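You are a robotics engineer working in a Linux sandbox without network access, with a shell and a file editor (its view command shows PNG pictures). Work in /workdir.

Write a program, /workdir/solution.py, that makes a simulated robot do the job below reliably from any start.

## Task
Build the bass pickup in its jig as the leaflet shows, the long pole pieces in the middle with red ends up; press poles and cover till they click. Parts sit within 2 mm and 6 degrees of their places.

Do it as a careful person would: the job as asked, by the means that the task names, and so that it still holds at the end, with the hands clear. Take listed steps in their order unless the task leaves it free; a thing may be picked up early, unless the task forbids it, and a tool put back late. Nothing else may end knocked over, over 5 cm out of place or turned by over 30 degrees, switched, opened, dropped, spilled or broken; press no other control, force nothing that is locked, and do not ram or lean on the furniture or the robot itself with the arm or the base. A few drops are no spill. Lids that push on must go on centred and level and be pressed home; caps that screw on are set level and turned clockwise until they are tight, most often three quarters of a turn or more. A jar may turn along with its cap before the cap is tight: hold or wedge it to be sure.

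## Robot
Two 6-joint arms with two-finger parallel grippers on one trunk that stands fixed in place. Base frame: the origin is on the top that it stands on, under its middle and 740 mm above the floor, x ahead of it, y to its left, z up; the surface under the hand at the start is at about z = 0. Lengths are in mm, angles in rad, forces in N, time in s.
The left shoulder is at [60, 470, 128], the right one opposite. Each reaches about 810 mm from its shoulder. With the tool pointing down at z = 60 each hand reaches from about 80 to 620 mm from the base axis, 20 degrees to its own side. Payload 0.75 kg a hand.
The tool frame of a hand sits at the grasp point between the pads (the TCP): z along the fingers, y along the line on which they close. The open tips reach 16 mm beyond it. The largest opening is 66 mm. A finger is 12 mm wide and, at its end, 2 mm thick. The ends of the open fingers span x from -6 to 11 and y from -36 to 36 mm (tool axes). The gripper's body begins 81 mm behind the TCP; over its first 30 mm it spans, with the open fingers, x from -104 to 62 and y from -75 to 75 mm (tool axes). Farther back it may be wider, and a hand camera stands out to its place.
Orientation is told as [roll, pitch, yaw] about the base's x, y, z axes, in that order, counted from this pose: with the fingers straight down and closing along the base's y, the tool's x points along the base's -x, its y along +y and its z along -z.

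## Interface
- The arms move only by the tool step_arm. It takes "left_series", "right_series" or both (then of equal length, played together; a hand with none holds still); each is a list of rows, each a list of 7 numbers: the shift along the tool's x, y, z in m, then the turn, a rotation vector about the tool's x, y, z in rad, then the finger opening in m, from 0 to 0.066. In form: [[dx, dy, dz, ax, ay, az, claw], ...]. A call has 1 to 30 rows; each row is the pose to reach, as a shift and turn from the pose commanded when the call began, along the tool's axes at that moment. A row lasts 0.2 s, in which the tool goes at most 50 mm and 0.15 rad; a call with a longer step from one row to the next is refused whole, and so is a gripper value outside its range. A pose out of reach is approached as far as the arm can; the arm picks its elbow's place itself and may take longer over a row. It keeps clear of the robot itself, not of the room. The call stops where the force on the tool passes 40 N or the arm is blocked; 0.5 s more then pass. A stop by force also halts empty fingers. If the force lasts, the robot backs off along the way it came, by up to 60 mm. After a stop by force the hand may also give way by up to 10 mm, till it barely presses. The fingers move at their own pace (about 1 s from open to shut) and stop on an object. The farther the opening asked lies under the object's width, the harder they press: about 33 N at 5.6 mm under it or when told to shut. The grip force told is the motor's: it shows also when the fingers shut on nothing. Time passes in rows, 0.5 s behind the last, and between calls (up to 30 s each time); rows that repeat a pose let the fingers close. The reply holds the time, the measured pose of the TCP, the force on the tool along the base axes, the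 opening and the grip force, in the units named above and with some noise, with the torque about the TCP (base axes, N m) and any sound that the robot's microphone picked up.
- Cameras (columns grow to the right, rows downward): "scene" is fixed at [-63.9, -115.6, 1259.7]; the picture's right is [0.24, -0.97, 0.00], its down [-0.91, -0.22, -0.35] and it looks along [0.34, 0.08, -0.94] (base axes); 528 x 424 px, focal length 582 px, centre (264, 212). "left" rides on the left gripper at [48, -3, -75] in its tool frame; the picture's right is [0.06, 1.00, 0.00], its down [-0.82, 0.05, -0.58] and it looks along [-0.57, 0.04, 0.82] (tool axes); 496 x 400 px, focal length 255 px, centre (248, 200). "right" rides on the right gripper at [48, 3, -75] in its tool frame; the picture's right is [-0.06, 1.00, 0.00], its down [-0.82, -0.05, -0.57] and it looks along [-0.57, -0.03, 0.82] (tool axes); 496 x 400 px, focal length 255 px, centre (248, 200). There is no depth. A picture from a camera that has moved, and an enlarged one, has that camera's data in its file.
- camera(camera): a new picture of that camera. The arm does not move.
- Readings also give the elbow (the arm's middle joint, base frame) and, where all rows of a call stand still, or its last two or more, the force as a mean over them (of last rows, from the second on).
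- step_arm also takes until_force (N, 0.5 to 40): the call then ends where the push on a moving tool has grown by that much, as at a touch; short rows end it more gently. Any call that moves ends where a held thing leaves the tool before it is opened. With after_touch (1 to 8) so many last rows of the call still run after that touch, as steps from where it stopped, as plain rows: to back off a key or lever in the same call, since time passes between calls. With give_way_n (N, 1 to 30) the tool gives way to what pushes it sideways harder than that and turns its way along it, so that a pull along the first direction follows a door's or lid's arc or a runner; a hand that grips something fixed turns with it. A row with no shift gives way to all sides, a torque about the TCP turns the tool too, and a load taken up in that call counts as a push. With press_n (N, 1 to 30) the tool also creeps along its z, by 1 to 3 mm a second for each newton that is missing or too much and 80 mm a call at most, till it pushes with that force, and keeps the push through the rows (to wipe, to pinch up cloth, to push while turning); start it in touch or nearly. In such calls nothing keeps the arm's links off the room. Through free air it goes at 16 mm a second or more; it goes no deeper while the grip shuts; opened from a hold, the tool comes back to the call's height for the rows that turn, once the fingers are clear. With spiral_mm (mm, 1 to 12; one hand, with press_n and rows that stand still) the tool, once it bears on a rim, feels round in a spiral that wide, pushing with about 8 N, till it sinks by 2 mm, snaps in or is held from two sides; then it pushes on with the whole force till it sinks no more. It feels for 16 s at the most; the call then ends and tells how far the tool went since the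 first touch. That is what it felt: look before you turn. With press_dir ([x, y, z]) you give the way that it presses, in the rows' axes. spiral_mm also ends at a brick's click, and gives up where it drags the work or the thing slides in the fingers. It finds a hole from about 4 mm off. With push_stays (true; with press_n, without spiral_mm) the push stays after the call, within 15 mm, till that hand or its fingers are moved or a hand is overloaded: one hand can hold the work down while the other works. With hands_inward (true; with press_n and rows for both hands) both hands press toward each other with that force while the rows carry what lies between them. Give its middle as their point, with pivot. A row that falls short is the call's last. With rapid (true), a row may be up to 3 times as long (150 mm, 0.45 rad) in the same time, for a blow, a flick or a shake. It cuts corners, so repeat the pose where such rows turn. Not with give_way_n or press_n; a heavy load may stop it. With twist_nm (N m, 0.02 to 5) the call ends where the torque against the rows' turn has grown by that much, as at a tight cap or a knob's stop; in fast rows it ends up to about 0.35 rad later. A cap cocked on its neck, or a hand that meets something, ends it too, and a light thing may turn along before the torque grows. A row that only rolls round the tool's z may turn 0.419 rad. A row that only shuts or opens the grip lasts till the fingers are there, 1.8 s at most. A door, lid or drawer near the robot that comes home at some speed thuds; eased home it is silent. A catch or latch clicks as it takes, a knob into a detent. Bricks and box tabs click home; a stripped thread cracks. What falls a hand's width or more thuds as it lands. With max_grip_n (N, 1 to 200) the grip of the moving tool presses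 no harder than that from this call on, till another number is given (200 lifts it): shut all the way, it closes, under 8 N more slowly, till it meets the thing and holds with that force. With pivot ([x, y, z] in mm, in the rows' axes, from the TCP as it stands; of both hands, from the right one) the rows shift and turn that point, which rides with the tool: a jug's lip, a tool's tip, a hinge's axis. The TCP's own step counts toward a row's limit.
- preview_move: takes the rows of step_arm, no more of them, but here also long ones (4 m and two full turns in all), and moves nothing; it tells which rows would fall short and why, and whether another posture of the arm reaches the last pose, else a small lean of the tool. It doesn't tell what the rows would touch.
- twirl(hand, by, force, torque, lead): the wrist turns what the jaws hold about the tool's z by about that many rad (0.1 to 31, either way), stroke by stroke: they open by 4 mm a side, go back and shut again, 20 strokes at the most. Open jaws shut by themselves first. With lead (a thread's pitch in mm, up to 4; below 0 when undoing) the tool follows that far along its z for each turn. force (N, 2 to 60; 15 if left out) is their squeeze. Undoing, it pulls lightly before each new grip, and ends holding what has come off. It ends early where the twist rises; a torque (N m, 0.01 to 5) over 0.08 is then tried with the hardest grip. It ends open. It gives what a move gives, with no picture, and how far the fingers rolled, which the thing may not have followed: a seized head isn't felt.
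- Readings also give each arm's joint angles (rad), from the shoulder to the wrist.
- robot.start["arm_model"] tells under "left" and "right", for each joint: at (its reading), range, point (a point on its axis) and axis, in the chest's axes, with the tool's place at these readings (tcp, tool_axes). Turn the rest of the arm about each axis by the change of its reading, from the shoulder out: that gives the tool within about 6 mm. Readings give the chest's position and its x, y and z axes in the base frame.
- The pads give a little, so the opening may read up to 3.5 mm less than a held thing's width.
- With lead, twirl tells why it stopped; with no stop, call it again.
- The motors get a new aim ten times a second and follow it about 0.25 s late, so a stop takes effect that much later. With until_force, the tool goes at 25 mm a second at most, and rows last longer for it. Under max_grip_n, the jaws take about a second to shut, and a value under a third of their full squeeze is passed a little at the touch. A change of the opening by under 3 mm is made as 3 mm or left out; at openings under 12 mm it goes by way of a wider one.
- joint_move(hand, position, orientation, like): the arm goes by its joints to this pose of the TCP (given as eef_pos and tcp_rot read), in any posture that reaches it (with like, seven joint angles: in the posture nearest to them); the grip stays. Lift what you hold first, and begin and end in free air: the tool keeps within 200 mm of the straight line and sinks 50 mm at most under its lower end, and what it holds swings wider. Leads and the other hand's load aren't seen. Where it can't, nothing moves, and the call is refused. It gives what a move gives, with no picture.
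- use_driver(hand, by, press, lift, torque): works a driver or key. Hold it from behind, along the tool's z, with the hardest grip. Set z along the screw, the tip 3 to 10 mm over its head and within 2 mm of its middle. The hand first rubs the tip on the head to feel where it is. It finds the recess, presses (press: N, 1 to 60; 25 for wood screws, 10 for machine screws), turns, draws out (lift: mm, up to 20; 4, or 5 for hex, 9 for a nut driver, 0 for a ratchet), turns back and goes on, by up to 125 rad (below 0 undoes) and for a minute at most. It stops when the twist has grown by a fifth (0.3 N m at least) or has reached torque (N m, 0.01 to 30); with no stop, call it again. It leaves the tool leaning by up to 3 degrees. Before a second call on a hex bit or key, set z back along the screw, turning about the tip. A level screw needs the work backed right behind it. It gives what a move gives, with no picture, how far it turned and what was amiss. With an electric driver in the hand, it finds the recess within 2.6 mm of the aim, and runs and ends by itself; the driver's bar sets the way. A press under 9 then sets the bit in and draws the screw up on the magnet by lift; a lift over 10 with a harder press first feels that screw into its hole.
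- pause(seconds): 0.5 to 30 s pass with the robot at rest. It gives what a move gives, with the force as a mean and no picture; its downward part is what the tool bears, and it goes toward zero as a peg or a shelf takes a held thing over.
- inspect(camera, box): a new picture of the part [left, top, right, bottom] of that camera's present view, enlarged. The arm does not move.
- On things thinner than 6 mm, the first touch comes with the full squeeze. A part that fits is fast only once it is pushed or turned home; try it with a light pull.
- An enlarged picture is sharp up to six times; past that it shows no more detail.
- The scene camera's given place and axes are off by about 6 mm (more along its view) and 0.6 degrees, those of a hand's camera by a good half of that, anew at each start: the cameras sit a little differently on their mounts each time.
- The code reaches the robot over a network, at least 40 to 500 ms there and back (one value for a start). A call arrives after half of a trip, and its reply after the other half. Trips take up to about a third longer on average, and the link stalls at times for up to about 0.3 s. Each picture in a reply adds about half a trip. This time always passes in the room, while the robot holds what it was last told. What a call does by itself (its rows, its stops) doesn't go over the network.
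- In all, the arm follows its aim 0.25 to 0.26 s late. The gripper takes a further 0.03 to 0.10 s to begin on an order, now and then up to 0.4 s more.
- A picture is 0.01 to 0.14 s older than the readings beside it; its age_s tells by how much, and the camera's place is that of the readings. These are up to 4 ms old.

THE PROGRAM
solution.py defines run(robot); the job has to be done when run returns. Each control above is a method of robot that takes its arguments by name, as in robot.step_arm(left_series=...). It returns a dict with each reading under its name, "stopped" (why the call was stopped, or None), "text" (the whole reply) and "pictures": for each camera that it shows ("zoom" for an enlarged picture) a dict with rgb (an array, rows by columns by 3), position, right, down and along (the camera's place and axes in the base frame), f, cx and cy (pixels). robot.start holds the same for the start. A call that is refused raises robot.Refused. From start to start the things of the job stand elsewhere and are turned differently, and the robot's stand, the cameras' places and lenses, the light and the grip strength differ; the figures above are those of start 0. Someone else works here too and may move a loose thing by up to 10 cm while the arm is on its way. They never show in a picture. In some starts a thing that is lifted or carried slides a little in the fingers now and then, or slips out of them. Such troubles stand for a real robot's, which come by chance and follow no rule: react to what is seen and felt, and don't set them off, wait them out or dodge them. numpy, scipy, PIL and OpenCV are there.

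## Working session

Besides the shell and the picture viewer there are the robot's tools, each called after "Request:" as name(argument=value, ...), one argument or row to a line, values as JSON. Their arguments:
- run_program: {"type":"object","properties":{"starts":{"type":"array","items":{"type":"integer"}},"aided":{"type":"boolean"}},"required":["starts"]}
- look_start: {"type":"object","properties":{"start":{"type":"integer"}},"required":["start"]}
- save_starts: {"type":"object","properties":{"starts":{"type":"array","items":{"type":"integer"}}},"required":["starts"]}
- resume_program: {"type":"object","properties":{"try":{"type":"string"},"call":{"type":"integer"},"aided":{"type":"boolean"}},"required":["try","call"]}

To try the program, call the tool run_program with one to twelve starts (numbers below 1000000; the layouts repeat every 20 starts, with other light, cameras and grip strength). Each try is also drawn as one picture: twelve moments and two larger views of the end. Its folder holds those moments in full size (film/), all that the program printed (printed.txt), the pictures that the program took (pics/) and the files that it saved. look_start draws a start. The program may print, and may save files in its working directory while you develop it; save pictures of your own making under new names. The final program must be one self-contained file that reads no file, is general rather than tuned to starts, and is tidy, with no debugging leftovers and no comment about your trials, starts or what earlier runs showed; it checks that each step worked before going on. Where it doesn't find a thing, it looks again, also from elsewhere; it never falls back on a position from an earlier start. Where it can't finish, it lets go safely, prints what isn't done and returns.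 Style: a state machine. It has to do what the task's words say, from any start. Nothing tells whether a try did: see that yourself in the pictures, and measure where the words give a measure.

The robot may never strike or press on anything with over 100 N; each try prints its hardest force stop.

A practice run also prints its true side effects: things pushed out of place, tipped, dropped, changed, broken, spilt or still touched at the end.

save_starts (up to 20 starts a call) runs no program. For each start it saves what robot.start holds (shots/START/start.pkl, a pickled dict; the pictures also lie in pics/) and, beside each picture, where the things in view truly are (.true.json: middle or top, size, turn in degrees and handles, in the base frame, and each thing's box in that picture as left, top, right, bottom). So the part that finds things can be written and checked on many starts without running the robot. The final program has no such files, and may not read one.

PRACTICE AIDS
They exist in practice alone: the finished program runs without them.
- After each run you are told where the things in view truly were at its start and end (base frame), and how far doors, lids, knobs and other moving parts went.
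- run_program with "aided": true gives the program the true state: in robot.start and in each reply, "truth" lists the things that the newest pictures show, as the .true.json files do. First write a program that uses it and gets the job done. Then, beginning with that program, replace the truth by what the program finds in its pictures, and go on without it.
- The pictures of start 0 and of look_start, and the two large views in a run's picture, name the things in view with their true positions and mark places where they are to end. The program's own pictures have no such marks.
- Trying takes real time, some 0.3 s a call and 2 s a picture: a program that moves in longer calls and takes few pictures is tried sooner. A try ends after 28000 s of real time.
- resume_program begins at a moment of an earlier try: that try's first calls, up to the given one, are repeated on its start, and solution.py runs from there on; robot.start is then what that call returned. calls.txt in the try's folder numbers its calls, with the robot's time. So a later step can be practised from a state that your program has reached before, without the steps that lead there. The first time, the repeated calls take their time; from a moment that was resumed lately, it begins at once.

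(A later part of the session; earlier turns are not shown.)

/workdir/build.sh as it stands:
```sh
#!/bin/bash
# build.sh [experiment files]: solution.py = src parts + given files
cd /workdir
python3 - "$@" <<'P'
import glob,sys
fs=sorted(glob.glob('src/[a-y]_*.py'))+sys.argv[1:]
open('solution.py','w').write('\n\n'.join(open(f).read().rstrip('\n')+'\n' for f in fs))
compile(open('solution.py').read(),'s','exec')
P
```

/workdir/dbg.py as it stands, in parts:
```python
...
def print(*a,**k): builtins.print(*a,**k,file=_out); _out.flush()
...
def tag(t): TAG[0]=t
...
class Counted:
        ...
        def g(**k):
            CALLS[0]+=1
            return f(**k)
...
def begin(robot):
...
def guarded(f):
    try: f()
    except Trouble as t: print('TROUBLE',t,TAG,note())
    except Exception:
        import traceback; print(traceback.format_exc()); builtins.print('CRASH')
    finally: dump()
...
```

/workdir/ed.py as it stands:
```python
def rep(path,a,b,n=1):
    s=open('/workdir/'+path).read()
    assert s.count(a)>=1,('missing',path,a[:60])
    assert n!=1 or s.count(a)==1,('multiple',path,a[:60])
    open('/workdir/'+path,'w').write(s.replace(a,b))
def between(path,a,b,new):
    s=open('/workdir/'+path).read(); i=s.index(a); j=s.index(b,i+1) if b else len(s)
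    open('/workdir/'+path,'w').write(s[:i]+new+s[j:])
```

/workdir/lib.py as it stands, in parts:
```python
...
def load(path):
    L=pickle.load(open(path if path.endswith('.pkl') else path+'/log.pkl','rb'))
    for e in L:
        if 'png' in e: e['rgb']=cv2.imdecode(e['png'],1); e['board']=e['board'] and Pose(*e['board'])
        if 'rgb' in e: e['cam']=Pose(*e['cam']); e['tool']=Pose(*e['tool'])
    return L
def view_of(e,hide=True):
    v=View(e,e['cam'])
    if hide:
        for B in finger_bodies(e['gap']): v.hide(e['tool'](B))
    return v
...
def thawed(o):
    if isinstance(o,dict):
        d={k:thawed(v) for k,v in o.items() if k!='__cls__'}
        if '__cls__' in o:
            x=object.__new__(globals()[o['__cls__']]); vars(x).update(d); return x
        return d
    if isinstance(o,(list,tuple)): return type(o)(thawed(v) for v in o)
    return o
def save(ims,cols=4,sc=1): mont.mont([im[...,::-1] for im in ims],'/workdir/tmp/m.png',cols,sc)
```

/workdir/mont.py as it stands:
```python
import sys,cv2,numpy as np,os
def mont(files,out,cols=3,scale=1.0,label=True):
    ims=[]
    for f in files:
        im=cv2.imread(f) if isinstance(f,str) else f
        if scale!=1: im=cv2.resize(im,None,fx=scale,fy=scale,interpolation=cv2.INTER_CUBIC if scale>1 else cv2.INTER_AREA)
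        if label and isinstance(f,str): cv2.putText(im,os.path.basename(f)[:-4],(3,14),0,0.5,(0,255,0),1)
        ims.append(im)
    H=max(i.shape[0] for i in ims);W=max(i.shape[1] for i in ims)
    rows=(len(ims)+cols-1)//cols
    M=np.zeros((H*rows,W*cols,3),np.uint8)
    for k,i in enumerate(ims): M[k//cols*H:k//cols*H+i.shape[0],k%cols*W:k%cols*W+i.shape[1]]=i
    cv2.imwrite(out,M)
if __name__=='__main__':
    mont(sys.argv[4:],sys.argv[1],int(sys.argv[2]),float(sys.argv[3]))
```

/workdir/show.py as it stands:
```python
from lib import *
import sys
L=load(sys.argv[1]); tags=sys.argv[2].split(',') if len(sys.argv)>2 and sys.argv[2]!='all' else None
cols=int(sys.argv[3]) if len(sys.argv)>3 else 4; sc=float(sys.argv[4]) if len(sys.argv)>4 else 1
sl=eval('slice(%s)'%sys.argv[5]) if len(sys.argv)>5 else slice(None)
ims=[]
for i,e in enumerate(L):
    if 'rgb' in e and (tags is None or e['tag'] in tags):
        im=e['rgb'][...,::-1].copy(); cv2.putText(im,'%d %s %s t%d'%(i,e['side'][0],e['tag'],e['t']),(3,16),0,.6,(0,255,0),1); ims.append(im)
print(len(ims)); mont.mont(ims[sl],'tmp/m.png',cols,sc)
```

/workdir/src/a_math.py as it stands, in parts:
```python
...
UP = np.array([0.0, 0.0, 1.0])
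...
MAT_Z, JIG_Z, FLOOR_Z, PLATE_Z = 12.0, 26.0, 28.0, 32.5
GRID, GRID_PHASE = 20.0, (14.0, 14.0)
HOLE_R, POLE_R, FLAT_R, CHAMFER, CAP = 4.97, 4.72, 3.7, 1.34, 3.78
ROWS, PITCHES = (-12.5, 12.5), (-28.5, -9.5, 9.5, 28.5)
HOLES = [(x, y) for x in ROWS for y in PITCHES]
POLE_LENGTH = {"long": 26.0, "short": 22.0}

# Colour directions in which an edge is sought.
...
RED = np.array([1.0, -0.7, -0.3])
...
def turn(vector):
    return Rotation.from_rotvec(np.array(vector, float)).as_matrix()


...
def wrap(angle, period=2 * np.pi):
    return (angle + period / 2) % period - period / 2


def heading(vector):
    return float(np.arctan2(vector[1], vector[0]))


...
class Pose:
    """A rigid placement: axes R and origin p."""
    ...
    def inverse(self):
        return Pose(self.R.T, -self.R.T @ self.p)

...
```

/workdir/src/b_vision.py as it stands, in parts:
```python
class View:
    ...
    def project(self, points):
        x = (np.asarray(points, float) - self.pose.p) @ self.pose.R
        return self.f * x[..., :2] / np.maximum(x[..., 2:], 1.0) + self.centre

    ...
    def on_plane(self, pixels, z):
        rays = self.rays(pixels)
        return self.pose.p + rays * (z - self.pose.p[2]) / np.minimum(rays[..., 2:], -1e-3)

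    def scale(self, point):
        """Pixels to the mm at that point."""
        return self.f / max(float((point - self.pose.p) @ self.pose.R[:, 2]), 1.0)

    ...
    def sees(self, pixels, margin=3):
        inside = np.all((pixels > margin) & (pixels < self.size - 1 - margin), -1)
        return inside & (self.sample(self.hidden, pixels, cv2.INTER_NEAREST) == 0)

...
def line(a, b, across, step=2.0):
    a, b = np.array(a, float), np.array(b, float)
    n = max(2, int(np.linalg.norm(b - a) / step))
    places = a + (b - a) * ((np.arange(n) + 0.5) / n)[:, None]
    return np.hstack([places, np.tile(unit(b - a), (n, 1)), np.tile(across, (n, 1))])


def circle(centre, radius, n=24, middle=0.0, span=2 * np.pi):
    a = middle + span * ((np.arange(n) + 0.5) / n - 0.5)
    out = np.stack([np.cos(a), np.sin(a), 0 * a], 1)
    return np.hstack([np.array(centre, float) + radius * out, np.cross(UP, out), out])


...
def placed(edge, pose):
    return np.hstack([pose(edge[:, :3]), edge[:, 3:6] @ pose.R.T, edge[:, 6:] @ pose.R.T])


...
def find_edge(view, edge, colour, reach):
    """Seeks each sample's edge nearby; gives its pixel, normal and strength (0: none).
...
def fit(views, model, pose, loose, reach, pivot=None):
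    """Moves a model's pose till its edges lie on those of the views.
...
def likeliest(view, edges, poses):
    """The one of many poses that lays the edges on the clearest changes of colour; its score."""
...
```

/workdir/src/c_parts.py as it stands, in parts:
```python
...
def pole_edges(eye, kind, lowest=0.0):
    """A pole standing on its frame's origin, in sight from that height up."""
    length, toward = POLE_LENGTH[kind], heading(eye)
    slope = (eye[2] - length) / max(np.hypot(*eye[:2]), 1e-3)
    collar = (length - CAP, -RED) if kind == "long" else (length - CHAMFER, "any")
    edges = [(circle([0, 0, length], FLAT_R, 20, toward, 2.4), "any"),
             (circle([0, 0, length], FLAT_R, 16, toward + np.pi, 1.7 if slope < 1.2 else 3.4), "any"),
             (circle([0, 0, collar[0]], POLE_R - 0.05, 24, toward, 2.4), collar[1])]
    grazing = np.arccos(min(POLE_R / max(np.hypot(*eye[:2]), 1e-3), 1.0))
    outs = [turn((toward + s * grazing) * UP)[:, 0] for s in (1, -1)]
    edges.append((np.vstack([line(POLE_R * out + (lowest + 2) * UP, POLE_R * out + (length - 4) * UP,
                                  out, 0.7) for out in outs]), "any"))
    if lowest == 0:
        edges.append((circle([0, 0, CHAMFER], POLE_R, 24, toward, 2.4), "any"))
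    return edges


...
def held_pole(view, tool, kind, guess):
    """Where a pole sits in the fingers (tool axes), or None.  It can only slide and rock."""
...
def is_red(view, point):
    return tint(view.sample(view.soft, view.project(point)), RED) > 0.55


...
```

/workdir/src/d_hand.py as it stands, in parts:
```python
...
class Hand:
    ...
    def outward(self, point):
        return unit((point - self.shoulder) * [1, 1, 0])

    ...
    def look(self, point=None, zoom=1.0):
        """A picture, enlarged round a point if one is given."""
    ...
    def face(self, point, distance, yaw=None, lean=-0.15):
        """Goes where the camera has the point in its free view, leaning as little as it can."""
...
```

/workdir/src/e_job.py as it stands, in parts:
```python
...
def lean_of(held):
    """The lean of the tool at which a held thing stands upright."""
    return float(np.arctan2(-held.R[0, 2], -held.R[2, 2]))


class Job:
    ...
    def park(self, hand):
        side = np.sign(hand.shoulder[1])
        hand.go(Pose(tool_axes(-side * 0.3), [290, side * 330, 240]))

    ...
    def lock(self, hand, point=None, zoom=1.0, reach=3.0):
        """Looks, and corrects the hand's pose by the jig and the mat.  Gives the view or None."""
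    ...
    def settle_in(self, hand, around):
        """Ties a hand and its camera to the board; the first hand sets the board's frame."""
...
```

Request:
run_program(
  starts=[0,3],
)

```text
start 0: the program ran to its end; ended at 154 s after 130 calls; force stops 0; side effects: none; picture: runs/014_start0/film.png
truly, at the start (base frame, mm): pickup coil middle [393.0, -140.0, 18.0], turned -3.0 degrees; pickup coil middle [486.0, -223.0, 18.0], turned -98.0 degrees; short pole piece middle [380.0, 165.0, 23.0], turned -90.0 degrees; long pole piece middle [425.0, 165.0, 25.0], turned -90.0 degrees; long pole piece middle [335.0, 165.0, 25.0], turned -90.0 degrees; short pole piece middle [380.0, 81.0, 23.0], turned -90.0 degrees; short pole piece middle [425.0, 81.0, 23.0], turned -90.0 degrees; long pole piece middle [380.0, 123.0, 25.0], turned -90.0 degrees; long pole piece middle [425.0, 123.0, 25.0], turned -90.0 degrees; short pole piece middle [335.0, 123.0, 23.0], turned -90.0 degrees; pickup cover middle [211.0, -132.0, 18.0], turned -89.0 degrees; pickup baseplate middle [345.0, -50.0, 29.0], turned -90.0 degrees; pickup project board middle [365.0, -50.0, 16.0], turned -90.0 degrees; pickup leaflet middle [636.0, -56.0, 133.0], turned -88.0 degrees; tour t-shirt middle [364.0, 436.0, 35.0], its own corners (two of the hem, then the upper outer ends) [[388.0, 376.0, 1.0], [341.0, 427.0, 1.0], [375.0, 542.0, 1.0], [403.0, 460.0, 1.0]], the middle of its top edge [386.0, 452.0, 77.0], 17% lying open
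truly, at the end (base frame, mm): pickup coil middle [393.0, -140.0, 18.0], turned -3.0 degrees; pickup coil middle [486.0, -223.0, 18.0], turned -98.0 degrees; short pole piece middle [380.0, 165.0, 23.0], turned -90.0 degrees; long pole piece middle [425.0, 165.0, 25.0], turned -90.0 degrees; long pole piece middle [335.0, 165.0, 25.0], turned -90.0 degrees; short pole piece middle [380.0, 81.0, 23.0], turned -90.0 degrees; short pole piece middle [425.0, 81.0, 23.0], turned -90.0 degrees; long pole piece middle [380.0, 123.0, 25.0], turned -90.0 degrees; long pole piece middle [425.0, 123.0, 25.0], turned -90.0 degrees; short pole piece middle [335.0, 123.0, 23.0], turned -90.0 degrees; pickup cover middle [211.0, -132.0, 18.0], turned -89.0 degrees; pickup baseplate middle [345.0, -50.0, 29.0], turned -90.0 degrees; pickup project board middle [365.0, -50.0, 16.0], turned -90.0 degrees; pickup leaflet middle [636.0, -56.0, 133.0], turned -88.0 degrees; orange patch plug middle [292.0, -489.0, 7.0], turned 172.0 degrees; orange patch plug middle [328.0, -489.0, 7.0], turned 11.0 degrees

start 3: the program ran to its end; ended at 172 s after 130 calls; force stops 0; side effects: none; picture: runs/014_start3/film.png
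truly, at the start (base frame, mm): pickup coil middle [424.0, -179.0, 18.0], turned -121.0 degrees; pickup coil middle [429.0, -33.0, 18.0], turned 65.0 degrees; short pole piece middle [380.0, 165.0, 23.0], turned -90.0 degrees; long pole piece middle [425.0, 165.0, 25.0], turned -90.0 degrees; long pole piece middle [335.0, 165.0, 25.0], turned -90.0 degrees; short pole piece middle [380.0, 81.0, 23.0], turned -90.0 degrees; short pole piece middle [425.0, 81.0, 23.0], turned -90.0 degrees; long pole piece middle [380.0, 123.0, 25.0], turned -90.0 degrees; long pole piece middle [425.0, 123.0, 25.0], turned -90.0 degrees; short pole piece middle [335.0, 123.0, 23.0], turned -90.0 degrees; pickup cover middle [214.0, -196.0, 20.0], turned -143.0 degrees; pickup baseplate middle [345.0, -50.0, 29.0], turned -90.0 degrees; pickup project board middle [365.0, -50.0, 16.0], turned -90.0 degrees; tour t-shirt middle [364.0, 436.0, 35.0], its own corners (two of the hem, then the upper outer ends) [[388.0, 376.0, 1.0], [341.0, 427.0, 1.0], [375.0, 542.0, 1.0], [403.0, 460.0, 1.0]], the middle of its top edge [386.0, 452.0, 77.0], 17% lying open; pickup leaflet middle [625.0, -38.0, 133.0], turned -88.0 degrees; orange patch plug middle [328.0, -489.0, 7.0], turned 11.0 degrees
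truly, at the end (base frame, mm): pickup coil middle [424.0, -179.0, 18.0], turned -121.0 degrees; pickup coil middle [429.0, -33.0, 18.0], turned 65.0 degrees; short pole piece middle [380.0, 165.0, 23.0], turned -90.0 degrees; long pole piece middle [425.0, 165.0, 25.0], turned -90.0 degrees; long pole piece middle [335.0, 165.0, 25.0], turned -90.0 degrees; short pole piece middle [380.0, 81.0, 23.0], turned -90.0 degrees; short pole piece middle [425.0, 81.0, 23.0], turned -90.0 degrees; long pole piece middle [380.0, 123.0, 25.0], turned -90.0 degrees; long pole piece middle [425.0, 123.0, 25.0], turned -90.0 degrees; short pole piece middle [335.0, 123.0, 23.0], turned -90.0 degrees; pickup cover middle [214.0, -196.0, 20.0], turned -143.0 degrees; pickup baseplate middle [345.0, -50.0, 29.0], turned -90.0 degrees; pickup project board middle [365.0, -50.0, 16.0], turned -90.0 degrees; pickup leaflet middle [625.0, -38.0, 133.0], turned -88.0 degrees; orange patch plug middle [292.0, -489.0, 7.0], turned 172.0 degrees; red patch plug middle [253.0, -489.0, 7.0], turned 8.0 degrees
```

```bash
cd /workdir && cat > an2.py <<'E'
import pickle,sys,numpy as np
np.set_printoptions(precision=1,suppress=True,linewidth=200)
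for r in sys.argv[1:]:
  M=pickle.load(open(r+'/moves.pkl','rb')); out=np.array([.474,-.88,0]); tg=np.array([.88,.474,0])
  for name in 'abde':
    m=[x for x in M if x['tag']==name]
    e=np.array([x['read']-x['cmd'] for x in m]); d=np.array([(x['c']-x['q'])*1000 for x in m])
    print(r[-6:],name,'dt %.2f'%np.median(np.diff([x['t'] for x in m]))); print('  z',e[:,2]); print('  o',e@out); print('  t',e@tg)
    if name=='a':
        for j in (0,1,2,4): print('  j%d'%j,d[:,j])
        print('  rate',(m[-1]['c']-m[0]['c'])*1000/30)
E
python3 an2.py runs/014_start0 runs/014_start3
```

```text
start0 a dt 0.90
  z [-14.2 -14.  -13.4 -13.5 -14.1 -14.9 -14.3 -14.8 -16.5 -15.9 -18.2 -15.8 -16.8 -16.3 -16.7 -16.7 -16.6 -16.5]
  o [-0.7 -1.1 -0.7 -0.7 -0.6 -0.9 -0.9 -0.7 -1.1 -1.  -2.  -1.5 -1.6 -2.  -2.2 -2.2 -2.2 -2.4]
  t [1.4 0.7 1.2 1.4 1.5 1.8 2.  1.8 1.9 1.8 1.6 1.8 1.9 1.4 1.3 1.2 1.1 1.1]
  j0 [2.  0.9 1.5 1.9 1.9 2.4 3.2 2.9 3.2 3.  2.6 2.7 3.2 2.8 2.8 2.7 2.5 2.5]
  j1 [-29.9 -27.2 -27.3 -27.5 -31.3 -31.2 -29.8 -31.1 -31.9 -32.5 -32.5 -32.  -30.9 -30.5 -30.3 -30.1 -29.8 -29.1]
  j2 [14.3 10.2 11.9 11.8 17.5 14.8 13.7 14.4 10.6 13.7  7.  13.6  7.7  9.   7.2  6.8  6.6  5.7]
  j4 [-20.  -18.4 -17.4 -17.3 -22.1 -20.9 -19.8 -19.1 -17.2 -19.6 -17.2 -21.3 -15.1 -18.6 -17.7 -17.4 -17.5 -17.3]
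  rate [ 0.2 -0.3  3.9  0.3 -3.5 -0.8]
start0 b dt 0.90
  z [-15.3 -14.7 -15.8 -14.8 -15.6 -14.5 -15.7 -16.9 -15.8 -16.5 -17.4 -16.2 -17.4 -16.5 -15.3 -17.1 -18.5 -17.3 -18.3 -17.3 -17.5 -17.7 -17.6 -16.7 -18.3 -17.4 -17.4 -17.3 -17.7 -17.7]
  o [-0.8 -0.9 -1.1 -1.1 -1.3 -1.1 -1.5 -1.6 -1.3 -1.6 -2.1 -1.7 -2.4 -1.9 -1.4 -1.8 -2.5 -2.1 -2.6 -2.5 -2.4 -2.6 -2.4 -2.2 -3.  -2.7 -2.9 -2.9 -3.  -3. ]
  t [2.  1.6 1.7 1.6 1.8 1.8 1.8 1.7 1.7 1.6 1.7 1.4 1.3 1.4 1.5 1.5 1.5 1.5 1.4 1.5 1.2 1.  1.1 1.1 1.1 1.2 1.2 1.1 1.  0.9]
start0 d dt 1.50
  z [-13.1 -12.8 -10.2 -11.3 -11.  -10.9 -10.9 -11.6 -12.5 -13.4 -12.4 -11.8 -13.3 -12.6 -12.6 -12.6 -12.6 -12.6]
  o [-3.2 -3.7 -2.8 -3.2 -3.  -2.9 -2.7 -2.8 -3.1 -3.7 -2.9 -3.3 -3.8 -3.7 -3.8 -3.9 -3.9 -4. ]
  t [ 0.8  0.2  0.2  0.4  0.3  0.4  0.6  0.4  0.4  0.4 -0.1  0.2  0.   0.1 -0.  -0.1 -0.1 -0.2]
start0 e dt 1.10
  z [-15.7 -15.1 -12.2 -13.1 -13.6 -14.2 -12.7 -14.1 -14.1 -14.  -14.  -13.9]
  o [-4.6 -4.8 -3.6 -3.6 -3.6 -4.  -3.3 -4.1 -4.1 -4.3 -4.3 -4.4]
  t [ 0.9  0.6  0.9  0.2  0.1 -0.3  0.1  0.4  0.3  0.3  0.2  0.1]
start3 a dt 1.10
  z [-18.1 -17.5 -16.4 -15.3 -17.1 -16.7 -19.3 -18.7 -19.4 -20.  -21.1 -18.8 -20.3 -19.7 -19.6 -19.5 -19.3 -19. ]
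  o [-0.6 -1.3 -0.6 -0.  -0.5 -0.3 -1.  -1.1 -1.1 -1.4 -2.  -1.5 -2.  -1.7 -1.8 -1.9 -2.  -2.2]
  t [2.1 1.5 1.7 1.8 1.6 1.9 2.  2.2 1.6 1.9 1.5 1.7 1.7 1.3 1.2 1.1 1.  0.6]
  j0 [ 2.2  1.4  1.4  1.7  0.9  2.   2.1  2.6  1.2  1.9  1.4  1.7  1.7  0.6  0.2  0.5  0.2 -0.4]
  j1 [-37.3 -33.  -33.8 -36.1 -36.4 -36.9 -37.7 -38.  -37.8 -38.  -37.3 -36.6 -38.1 -37.9 -37.4 -35.4 -34.8 -33.7]
  j2 [16.8 10.7 15.4 22.9 18.2 19.7 13.6 16.1 13.4 12.   7.2 13.2 11.4 12.9 12.3  8.6  8.2  7.2]
  j4 [-22.4 -19.7 -20.6 -24.8 -22.3 -22.5 -19.6 -22.4 -19.1 -19.  -16.4 -20.6 -20.6 -19.9 -19.8 -16.6 -16.7 -16.6]
  rate [ 0.2 -0.3  3.9  0.3 -3.5 -0.8]
start3 b dt 1.10
  z [-16.7 -16.1 -15.  -14.3 -13.4 -14.8 -13.8 -13.6 -12.8 -16.  -16.  -15.5 -14.5 -13.8 -16.1 -15.7 -16.4 -16.2 -15.2 -16.3 -16.7 -15.8 -15.9 -17.1 -16.  -17.2 -17.2 -17.1 -17.  -16.9]
  o [-1.6 -2.3 -2.2 -1.6 -0.7 -1.1 -1.2 -0.8 -0.8 -1.8 -1.6 -1.3 -1.2 -0.8 -1.8 -1.7 -2.  -2.2 -2.1 -2.5 -2.4 -1.9 -2.2 -2.7 -2.4 -2.8 -3.  -3.1 -3.2 -3.3]
  t [1.2 0.7 0.8 0.9 0.8 0.9 0.9 1.2 1.2 1.  1.2 1.3 1.3 1.4 1.3 1.2 1.3 1.1 1.1 1.3 1.4 0.5 0.7 1.  1.  0.6 0.6 0.4 0.3 0.3]
start3 d dt 1.60
  z [-10.5 -10.3 -11.3 -11.9 -12.6 -14.  -15.4 -14.6 -14.9 -15.1 -15.7 -15.7 -15.3 -14.6 -14.8 -14.7 -14.6 -14.5]
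  o [-1.6 -2.2 -1.9 -1.8 -2.1 -2.5 -3.  -3.  -3.  -3.  -3.4 -3.3 -3.5 -3.7 -3.7 -3.9 -4.  -4. ]
  t [ 0.7  0.2  0.3  0.4 -0.2  0.1  0.4  0.5  0.5  0.1  0.2  0.3  0.6  0.5  0.4  0.3  0.2  0.1]
start3 e dt 1.20
  z [-12.1 -12.  -11.5 -13.5 -14.4 -14.6 -14.8 -15.3 -15.1 -15.  -14.9 -14.8]
  o [-2.8 -3.2 -2.6 -2.7 -3.2 -3.1 -3.1 -3.7 -3.5 -3.5 -3.6 -3.7]
  t [ 0.4 -0.2  0.2  0.   0.6  0.4 -0.1  0.4  0.3  0.2  0.1  0.1]
```

```bash
cd /workdir
python3 show.py runs/013_start8 find_pole,take_pole 5 0.6 18,33; grep -n "tally" runs/013_start8/dbg.txt | tail -12 | cut -c1-150
```

```text
50
33:  standing tally [[0, 20], [13, 16], [20, 24], [16, 16]]
34:  standing tally [[17, 20], [1, 16], [23, 24], [15, 16]]
35:  standing tally [[0, 20], [15, 16], [19, 24], [16, 16]]
36:  standing tally [[17, 20], [2, 16], [23, 24], [16, 16]]
37:  standing tally [[1, 20], [15, 16], [19, 24], [16, 16]]
38:  standing tally [[17, 20], [1, 16], [23, 24], [16, 16]]
39:  standing tally [[0, 20], [14, 16], [19, 24], [16, 16]]
40:  standing tally [[17, 20], [2, 16], [23, 24], [16, 16]]
41:  standing tally [[4, 20], [15, 16], [19, 24], [16, 16]]
42:  standing tally [[16, 20], [1, 16], [23, 24], [16, 16]]
43:  standing tally [[1, 20], [15, 16], [19, 24], [16, 16]]
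44:  standing tally [[17, 20], [2, 16], [23, 24], [16, 16]]
```

View /workdir/tmp/m.png

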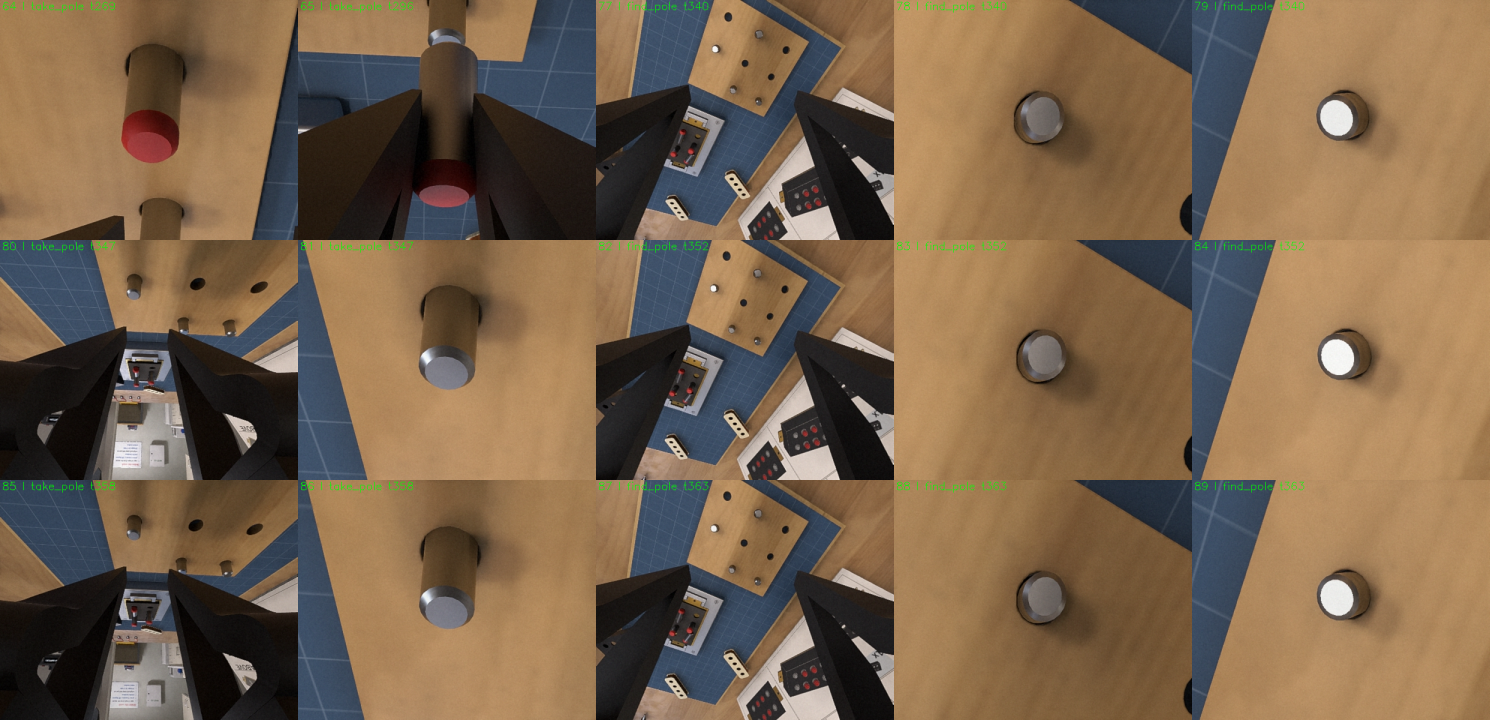

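```bash
cd /workdir && cat > an3.py <<'E'
from lib import *
import lib
def resid(v,edge,pose,colour='any',reach=7):
    e=placed(edge,pose); f,a,s=find_edge(v,e,colour,reach); m=np.sum((f-v.project(e[:,:3]))*a,1); return m[s>0.03]/v.scale(pose.p)
ims=[]
for run,ids in (('runs/013_start8',None),('runs/013_start3',None),('runs/012_start8',None),('runs/012_start3',None)):
    L=load(run); n=0
    for i,e in enumerate(L):
        if e['tag']=='find_pole' and e['f']>1000:
            v=view_of(e); top=v.on_plane(v.size/2,33)
            if is_red(v,top+UP): kind='long'
            else: kind='short'
            ln=POLE_LENGTH[kind]; top=v.on_plane(v.size/2,11+ln)
            best=None
            for r in np.arange(3.0,4.0,.05):
                C=circle([0,0,ln],r,32); tries=[Pose(p=top+[x,y,1-ln]) for x in np.arange(-2.5,2.5,.2) for y in np.arange(-2.5,2.5,.2)]
                P,s=likeliest(v,[(C,'any')],tries)
                if best is None or s>best[0]: best=(s,r,P)
            s,r,P=best
            P,t=fit([v],lambda eye:[(circle([0,0,ln],r,40),'any')],P,[1e-4]*3+[1,1,.001],.3,ln*UP)
            m=resid(v,circle([0,0,ln],r,40),P,reach=3)
            if t[0,0]>30 and n<7: n+=1; print(run[-10:],i,kind,'flat r %.2f'%(r+np.median(m)),'%.2f'%(r+np.mean(m)),t[0])
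E
python3 an3.py
```

```text
013_start8 30 long flat r 3.69 3.69 [40 40]
013_start8 78 short flat r 3.59 3.59 [39 40]
013_start8 83 short flat r 3.58 3.60 [31 40]
013_start8 88 short flat r 3.58 3.59 [37 40]
013_start8 93 short flat r 3.58 3.57 [40 40]
013_start8 98 short flat r 3.58 3.59 [38 40]
013_start8 103 short flat r 3.58 3.58 [38 40]
013_start3 14 long flat r 3.67 3.67 [40 40]
013_start3 46 long flat r 3.67 3.66 [38 40]
013_start3 62 long flat r 3.65 3.66 [39 40]
013_start3 106 short flat r 3.57 3.57 [39 40]
012_start8 29 long flat r 3.69 3.69 [40 40]
012_start8 62 short flat r 3.59 3.58 [33 40]
012_start8 74 short flat r 3.58 3.58 [38 40]
012_start8 94 short flat r 3.58 3.58 [38 40]
012_start8 118 short flat r 3.56 3.56 [40 40]
012_start3 13 long flat r 3.66 3.65 [38 40]
012_start3 46 long flat r 3.66 3.66 [39 40]
012_start3 62 short flat r 3.58 3.57 [38 40]
012_start3 74 short flat r 3.58 3.58 [38 40]
012_start3 75 short flat r 3.59 3.59 [39 40]
```

```bash
cd /workdir && cat > an3.py <<'E'
from lib import *
def resid(v,edge,pose,colour='any',reach=4):
    e=placed(edge,pose); e=e[v.sees(v.project(e[:,:3]))]
    if not len(e): return np.nan
    f,a,s=find_edge(v,e,colour,reach); m=np.sum((f-v.project(e[:,:3]))*a,1)[s>0.03]
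    return np.median(m) if len(m)>5 else np.nan
G={'short':dict(flat=3.58,R=4.74,Rc=4.74,col=1.19,ch=1.19,L=22.),'long':dict(flat=3.67,R=4.74,Rc=4.86,col=3.78,ch=1.19,L=26.)}
def model(eye,g,lowest=0):
    length, toward = g['L'], heading(eye)
    edges = [(circle([0, 0, length], g['flat'], 20, toward, 2.4), "any"),
             (circle([0, 0, length], g['flat'], 16, toward + np.pi, 1.7), "any"),
             (circle([0, 0, length-g['col']], g['Rc'], 24, toward, 2.4), -RED if length>24 else 'any')]
    grazing = np.arccos(min(POLE_R / max(np.hypot(*eye[:2]), 1e-3), 1.0))
    outs = [turn((toward + s * grazing) * UP)[:, 0] for s in (1, -1)]
    edges+=[(line(g['R'] * out + (lowest + 2) * UP, g['R'] * out + (length - 4) * UP,out, 0.7), "any") for out in outs]
    if lowest == 0: edges.append((circle([0, 0, g['ch']], g['R'], 24, toward, 2.4), "any"))
    return edges
R={}
for run in ('runs/013_start8','runs/013_start3'):
    L=load(run)
    for i,e in enumerate(L):
        if e['tag']=='take_pole' and e['f']>900:
            J=thawed(e['job']); kind=J['kind']; v=view_of(e); g=G[kind]; top=g['L']*UP
            if e['gap']>20:
                P=None
                tries=[Pose(p=J['found'].p*[1,1,0]+[x,y,12]) for x in np.arange(-4,4,.2) for y in np.arange(-4,4,.2)]
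                P=likeliest(v,model(v.pose.p-J['found'].p,g,10),tries)[0]; low=10
                P,t=fit([v],lambda eye:model(eye,g,10),P,[.002,.002,1e-4,2,2,.01],.6,top); what='rack'; last=P
            else:
                P=e['tool']@(held_pole(v,e['tool'],kind,J['held']) or J['held']); low=0
                P,t=fit([v],lambda eye:model(eye,g),P,[.03,.03,1e-4,2,2,2],.6,top); what='held'
                H=e['tool'].inverse()@P; what+=' %s %.1f'%(H.p-J['held'].p,np.degrees(lean_of(H)-lean_of(J['held'])))
            r=[resid(v,ed,P,c) for ed,c in model(P.inverse()(v.pose.p),g,low)]
            if i<110 and not(run[-1]=='8' and i>85): print(run[-6:],i,kind,np.array(r),'%.1f'%v.scale(P.p),what)
E
python3 an3.py
```

```text
start8 16 long [-0.02 -0.6  -1.56 -0.59 -0.39] 9.3 rack
start8 17 long [ 0.15 -0.02 -1.57  0.66  0.51 -0.1 ] 10.0 held [-1.08 -0.1   0.65] -0.2
start8 32 long [-0.32 -0.63 -3.08 -0.03 -2.73] 9.4 rack
start8 33 long [ 0.1   0.67 -2.08 -0.02 -0.11 -0.01] 10.0 held [-0.71 -0.14  1.48] -1.6
start8 48 long [ 0.08 -0.16 -1.77 -0.21 -1.47] 9.2 rack
start8 49 long [ 0.16  0.01 -1.62 -0.    0.07 -0.  ] 10.0 held [-0.51 -0.13  0.71] -0.6
start8 64 long [ 0.08 -0.15 -2.08 -0.95 -0.6 ] 9.2 rack
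start8 65 long [ 0.14  0.01 -1.87  0.08  0.25 -0.08] 10.1 held [-0.7  -0.07  0.94] -1.1
start8 81 short [-0.05 -0.93 -0.15 -0.33 -1.61] 9.3 rack
start3 16 long [ 0.03 -0.67 -1.64 -1.08 -0.42] 8.8 rack
start3 17 long [ 0.16  0.03 -1.44   nan   nan  0.01] 10.0 held [-0.49  0.03  0.6 ] -0.2
start3 32 long [ 0.05 -1.07 -1.63 -0.17 -1.37] 8.9 rack
start3 33 long [ 0.2   0.02 -1.58   nan  0.03  0.01] 9.9 held [-0.94  0.02  1.19] -0.2
start3 48 long [ 0.18 -0.25 -1.37 -0.23 -1.14] 8.6 rack
start3 49 long [ 0.21  0.06 -1.5    nan -0.11  0.03] 9.9 held [-0.28  0.04  0.56] -0.6
start3 64 long [ 0.01 -0.38 -1.87 -0.87 -0.89] 8.7 rack
start3 65 long [ 0.14 -0.01 -1.55  0.07  0.11  0.09] 10.0 held [-0.49  0.04  0.86] -1.0
start3 90 short [-0.08  0.13  0.11 -0.54 -0.76] 8.7 rack
start3 91 short [ 0.11  0.1  -0.09   nan -0.38  0.01] 9.9 held [-1.09  0.06  0.97] -2.1
start3 109 short [-0.12  1.12  0.28   nan -0.08] 8.8 rack
```

```bash
cd /workdir && python3 - <<'E'
from ed import *
rep('src/a_math.py','HOLE_R, POLE_R, FLAT_R, CHAMFER, CAP = 4.97, 4.72, 3.7, 1.34, 3.78','HOLE_R, POLE_R, CHAMFER, CAP = 4.97, 4.74, 1.19, 3.76')
rep('src/a_math.py','POLE_LENGTH = {"long": 26.0, "short": 22.0}','POLE_LENGTH = {"long": 26.0, "short": 22.0}\nFLAT_R = {"long": 3.68, "short": 3.58}')
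rep('src/c_parts.py','FLAT_R,','FLAT_R[kind],',2)
rep('src/c_parts.py','POLE_R - 0.05, 24','POLE_R - 0.03, 24')
E
cat > e2.py <<'E'
def run(robot):
    job,state=begin(robot); R=job.right
    def go():
        job.park(job.left); job.settle_in(R,np.array([340.0, -50.0, PLATE_Z]))
        T=robot.start['truth']; T=T['things'] if isinstance(T,dict) else T
        by=lambda n:[t for t in T if n in t['name']]
        off=job.board.p-np.array(by('baseplate')[0]['centre'])*[1,1,0]
        for t in by('coil')[:1]+by('cover')+by('baseplate'):
            c=np.array(t['centre'])+off; out=heading(R.outward(c)); yaw=out+wrap(np.radians(t['yaw'])-out,np.pi); tag(t['name'].split()[-1]); print(t,off)
            for y,lean,d in ((yaw,-.15,190),(yaw,.6,180),(out+wrap(yaw+np.pi/2-out,np.pi),.7,180)):
                R.face(c,d,y,lean); job.lock(R,reach=6); R.look(c,2.2)
    guarded(go)
E
./build.sh dbg.py e2.py
```

```text
(no output)
```

Request:
run_program(
  starts=[0,8],
  aided=true,
)

```text
start 0: the program ran to its end; ended at 48 s after 39 calls; force stops 0; side effects: none; picture: runs/015_start0/film.png
truly, at the start (base frame, mm): pickup coil middle [393.0, -140.0, 18.0], turned -3.0 degrees; pickup coil middle [486.0, -223.0, 18.0], turned -98.0 degrees; short pole piece middle [380.0, 165.0, 23.0], turned -90.0 degrees; long pole piece middle [425.0, 165.0, 25.0], turned -90.0 degrees; long pole piece middle [335.0, 165.0, 25.0], turned -90.0 degrees; short pole piece middle [380.0, 81.0, 23.0], turned -90.0 degrees; short pole piece middle [425.0, 81.0, 23.0], turned -90.0 degrees; long pole piece middle [380.0, 123.0, 25.0], turned -90.0 degrees; long pole piece middle [425.0, 123.0, 25.0], turned -90.0 degrees; short pole piece middle [335.0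, 123.0, 23.0], turned -90.0 degrees; pickup cover middle [211.0, -132.0, 18.0], turned -89.0 degrees; pickup baseplate middle [345.0, -50.0, 29.0], turned -90.0 degrees; pickup project board middle [365.0, -50.0, 16.0], turned -90.0 degrees; pickup leaflet middle [636.0, -56.0, 133.0], turned -88.0 degrees; tour t-shirt middle [364.0, 436.0, 35.0], its own corners (two of the hem, then the upper outer ends) [[388.0, 376.0, 1.0], [341.0, 427.0, 1.0], [375.0, 542.0, 1.0], [403.0, 460.0, 1.0]], the middle of its top edge [386.0, 452.0, 77.0], 17% lying open
truly, at the end (base frame, mm): pickup coil middle [393.0, -140.0, 18.0], turned -3.0 degrees; pickup coil middle [486.0, -223.0, 18.0], turned -98.0 degrees; short pole piece middle [380.0, 165.0, 23.0], turned -90.0 degrees; long pole piece middle [425.0, 165.0, 25.0], turned -90.0 degrees; long pole piece middle [335.0, 165.0, 25.0], turned -90.0 degrees; short pole piece middle [380.0, 81.0, 23.0], turned -90.0 degrees; short pole piece middle [425.0, 81.0, 23.0], turned -90.0 degrees; long pole piece middle [380.0, 123.0, 25.0], turned -90.0 degrees; long pole piece middle [425.0, 123.0, 25.0], turned -90.0 degrees; short pole piece middle [335.0, 123.0, 23.0], turned -90.0 degrees; pickup cover middle [211.0, -132.0, 18.0], turned -89.0 degrees; pickup baseplate middle [345.0, -50.0, 29.0], turned -90.0 degrees; pickup project board middle [365.0, -50.0, 16.0], turned -90.0 degrees; tour t-shirt middle [364.0, 436.0, 35.0], its own corners (two of the hem, then the upper outer ends) [[388.0, 376.0, 1.0], [341.0, 427.0, 1.0], [375.0, 542.0, 1.0], [403.0, 460.0, 1.0]], the middle of its top edge [386.0, 452.0, 77.0], 17% lying open; pickup leaflet middle [636.0, -56.0, 133.0], turned -88.0 degrees

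start 8: the program ran to its end; ended at 44 s after 30 calls; force stops 0; side effects: none; picture: runs/015_start8/film.png
truly, at the start (base frame, mm): pickup coil middle [330.0, -308.0, 18.0], turned -49.0 degrees; pickup coil middle [430.0, -168.0, 18.0], turned 143.0 degrees; short pole piece middle [330.0, 115.0, 23.0], turned -90.0 degrees; long pole piece middle [375.0, 115.0, 25.0], turned -90.0 degrees; long pole piece middle [285.0, 115.0, 25.0], turned -90.0 degrees; short pole piece middle [330.0, 31.0, 23.0], turned -90.0 degrees; short pole piece middle [375.0, 31.0, 23.0], turned -90.0 degrees; long pole piece middle [330.0, 73.0, 25.0], turned -90.0 degrees; long pole piece middle [375.0, 73.0, 25.0], turned -90.0 degrees; short pole piece middle [285.0, 73.0, 23.0], turned -90.0 degrees; pickup baseplate middle [295.0, -100.0, 29.0], turned -90.0 degrees; pickup project board middle [315.0, -100.0, 16.0], turned -90.0 degrees; pickup leaflet middle [591.0, -99.0, 133.0], turned -90.0 degrees; tour t-shirt middle [314.0, 386.0, 35.0], its own corners (two of the hem, then the upper outer ends) [[338.0, 326.0, 1.0], [291.0, 377.0, 1.0], [325.0, 492.0, 1.0], [353.0, 410.0, 1.0]], the middle of its top edge [336.0, 402.0, 77.0], 17% lying open
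truly, at the end (base frame, mm): pickup coil middle [330.0, -308.0, 18.0], turned -49.0 degrees; pickup coil middle [430.0, -168.0, 18.0], turned 143.0 degrees; short pole piece middle [330.0, 115.0, 23.0], turned -90.0 degrees; long pole piece middle [375.0, 115.0, 25.0], turned -90.0 degrees; long pole piece middle [285.0, 115.0, 25.0], turned -90.0 degrees; short pole piece middle [330.0, 31.0, 23.0], turned -90.0 degrees; short pole piece middle [375.0, 31.0, 23.0], turned -90.0 degrees; long pole piece middle [330.0, 73.0, 25.0], turned -90.0 degrees; long pole piece middle [375.0, 73.0, 25.0], turned -90.0 degrees; short pole piece middle [285.0, 73.0, 23.0], turned -90.0 degrees; pickup cover middle [197.0, -210.0, 22.0], turned 44.0 degrees; pickup baseplate middle [295.0, -100.0, 29.0], turned -90.0 degrees; pickup project board middle [315.0, -100.0, 16.0], turned -90.0 degrees; tour t-shirt middle [314.0, 386.0, 35.0], its own corners (two of the hem, then the upper outer ends) [[338.0, 326.0, 1.0], [291.0, 377.0, 1.0], [325.0, 492.0, 1.0], [353.0, 410.0, 1.0]], the middle of its top edge [336.0, 402.0, 77.0], 17% lying open; pickup leaflet middle [591.0, -99.0, 133.0], turned -90.0 degrees
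```

```bash
cd /workdir && cut -c1-200 runs/015_start0/dbg.txt; python3 - <<'E'
from lib import *
L=load('runs/015_start0'); save([e['rgb'] for e in L if e['tag'] and e['f']>400],3,1)
E
```

```text
 fix True [12.84 -5.58 -4.9 ] [[87, 132], [122, 122], [475, 589]]
{'name': 'pickup coil', 'centre': [393.0, -140.0, 18.0], 'size': [85.0, 24.0, 12.0], 'yaw': -3.0, 'tilt': 0, 'foot_top_z': [12.0, 24.0]} [-5.57 -3.98  0.  ]
 fix False [0. 0. 0.] [[27, 132], [0, 0], [226, 482]]
{'name': 'pickup cover', 'centre': [211.0, -132.0, 18.0], 'size': [96.0, 56.0, 19.0], 'yaw': -89.0, 'tilt': 17, 'foot_top_z': [0.0, 35.0]} [-5.57 -3.98  0.  ]
 fix False [0. 0. 0.] [[13, 34], [0, 0], [124, 321]]
 fix False [0. 0. 0.] [[38, 62], [0, 0], [193, 412]]
{'name': 'pickup baseplate', 'centre': [345.0, -50.0, 29.0], 'size': [116.0, 56.0, 7.0], 'yaw': -90.0, 'tilt': 0, 'foot_top_z': [26.0, 33.0]} [-5.57 -3.98  0.  ]
 fix True [6.01 1.47 4.74] [[117, 132], [121, 122], [323, 406]]
```

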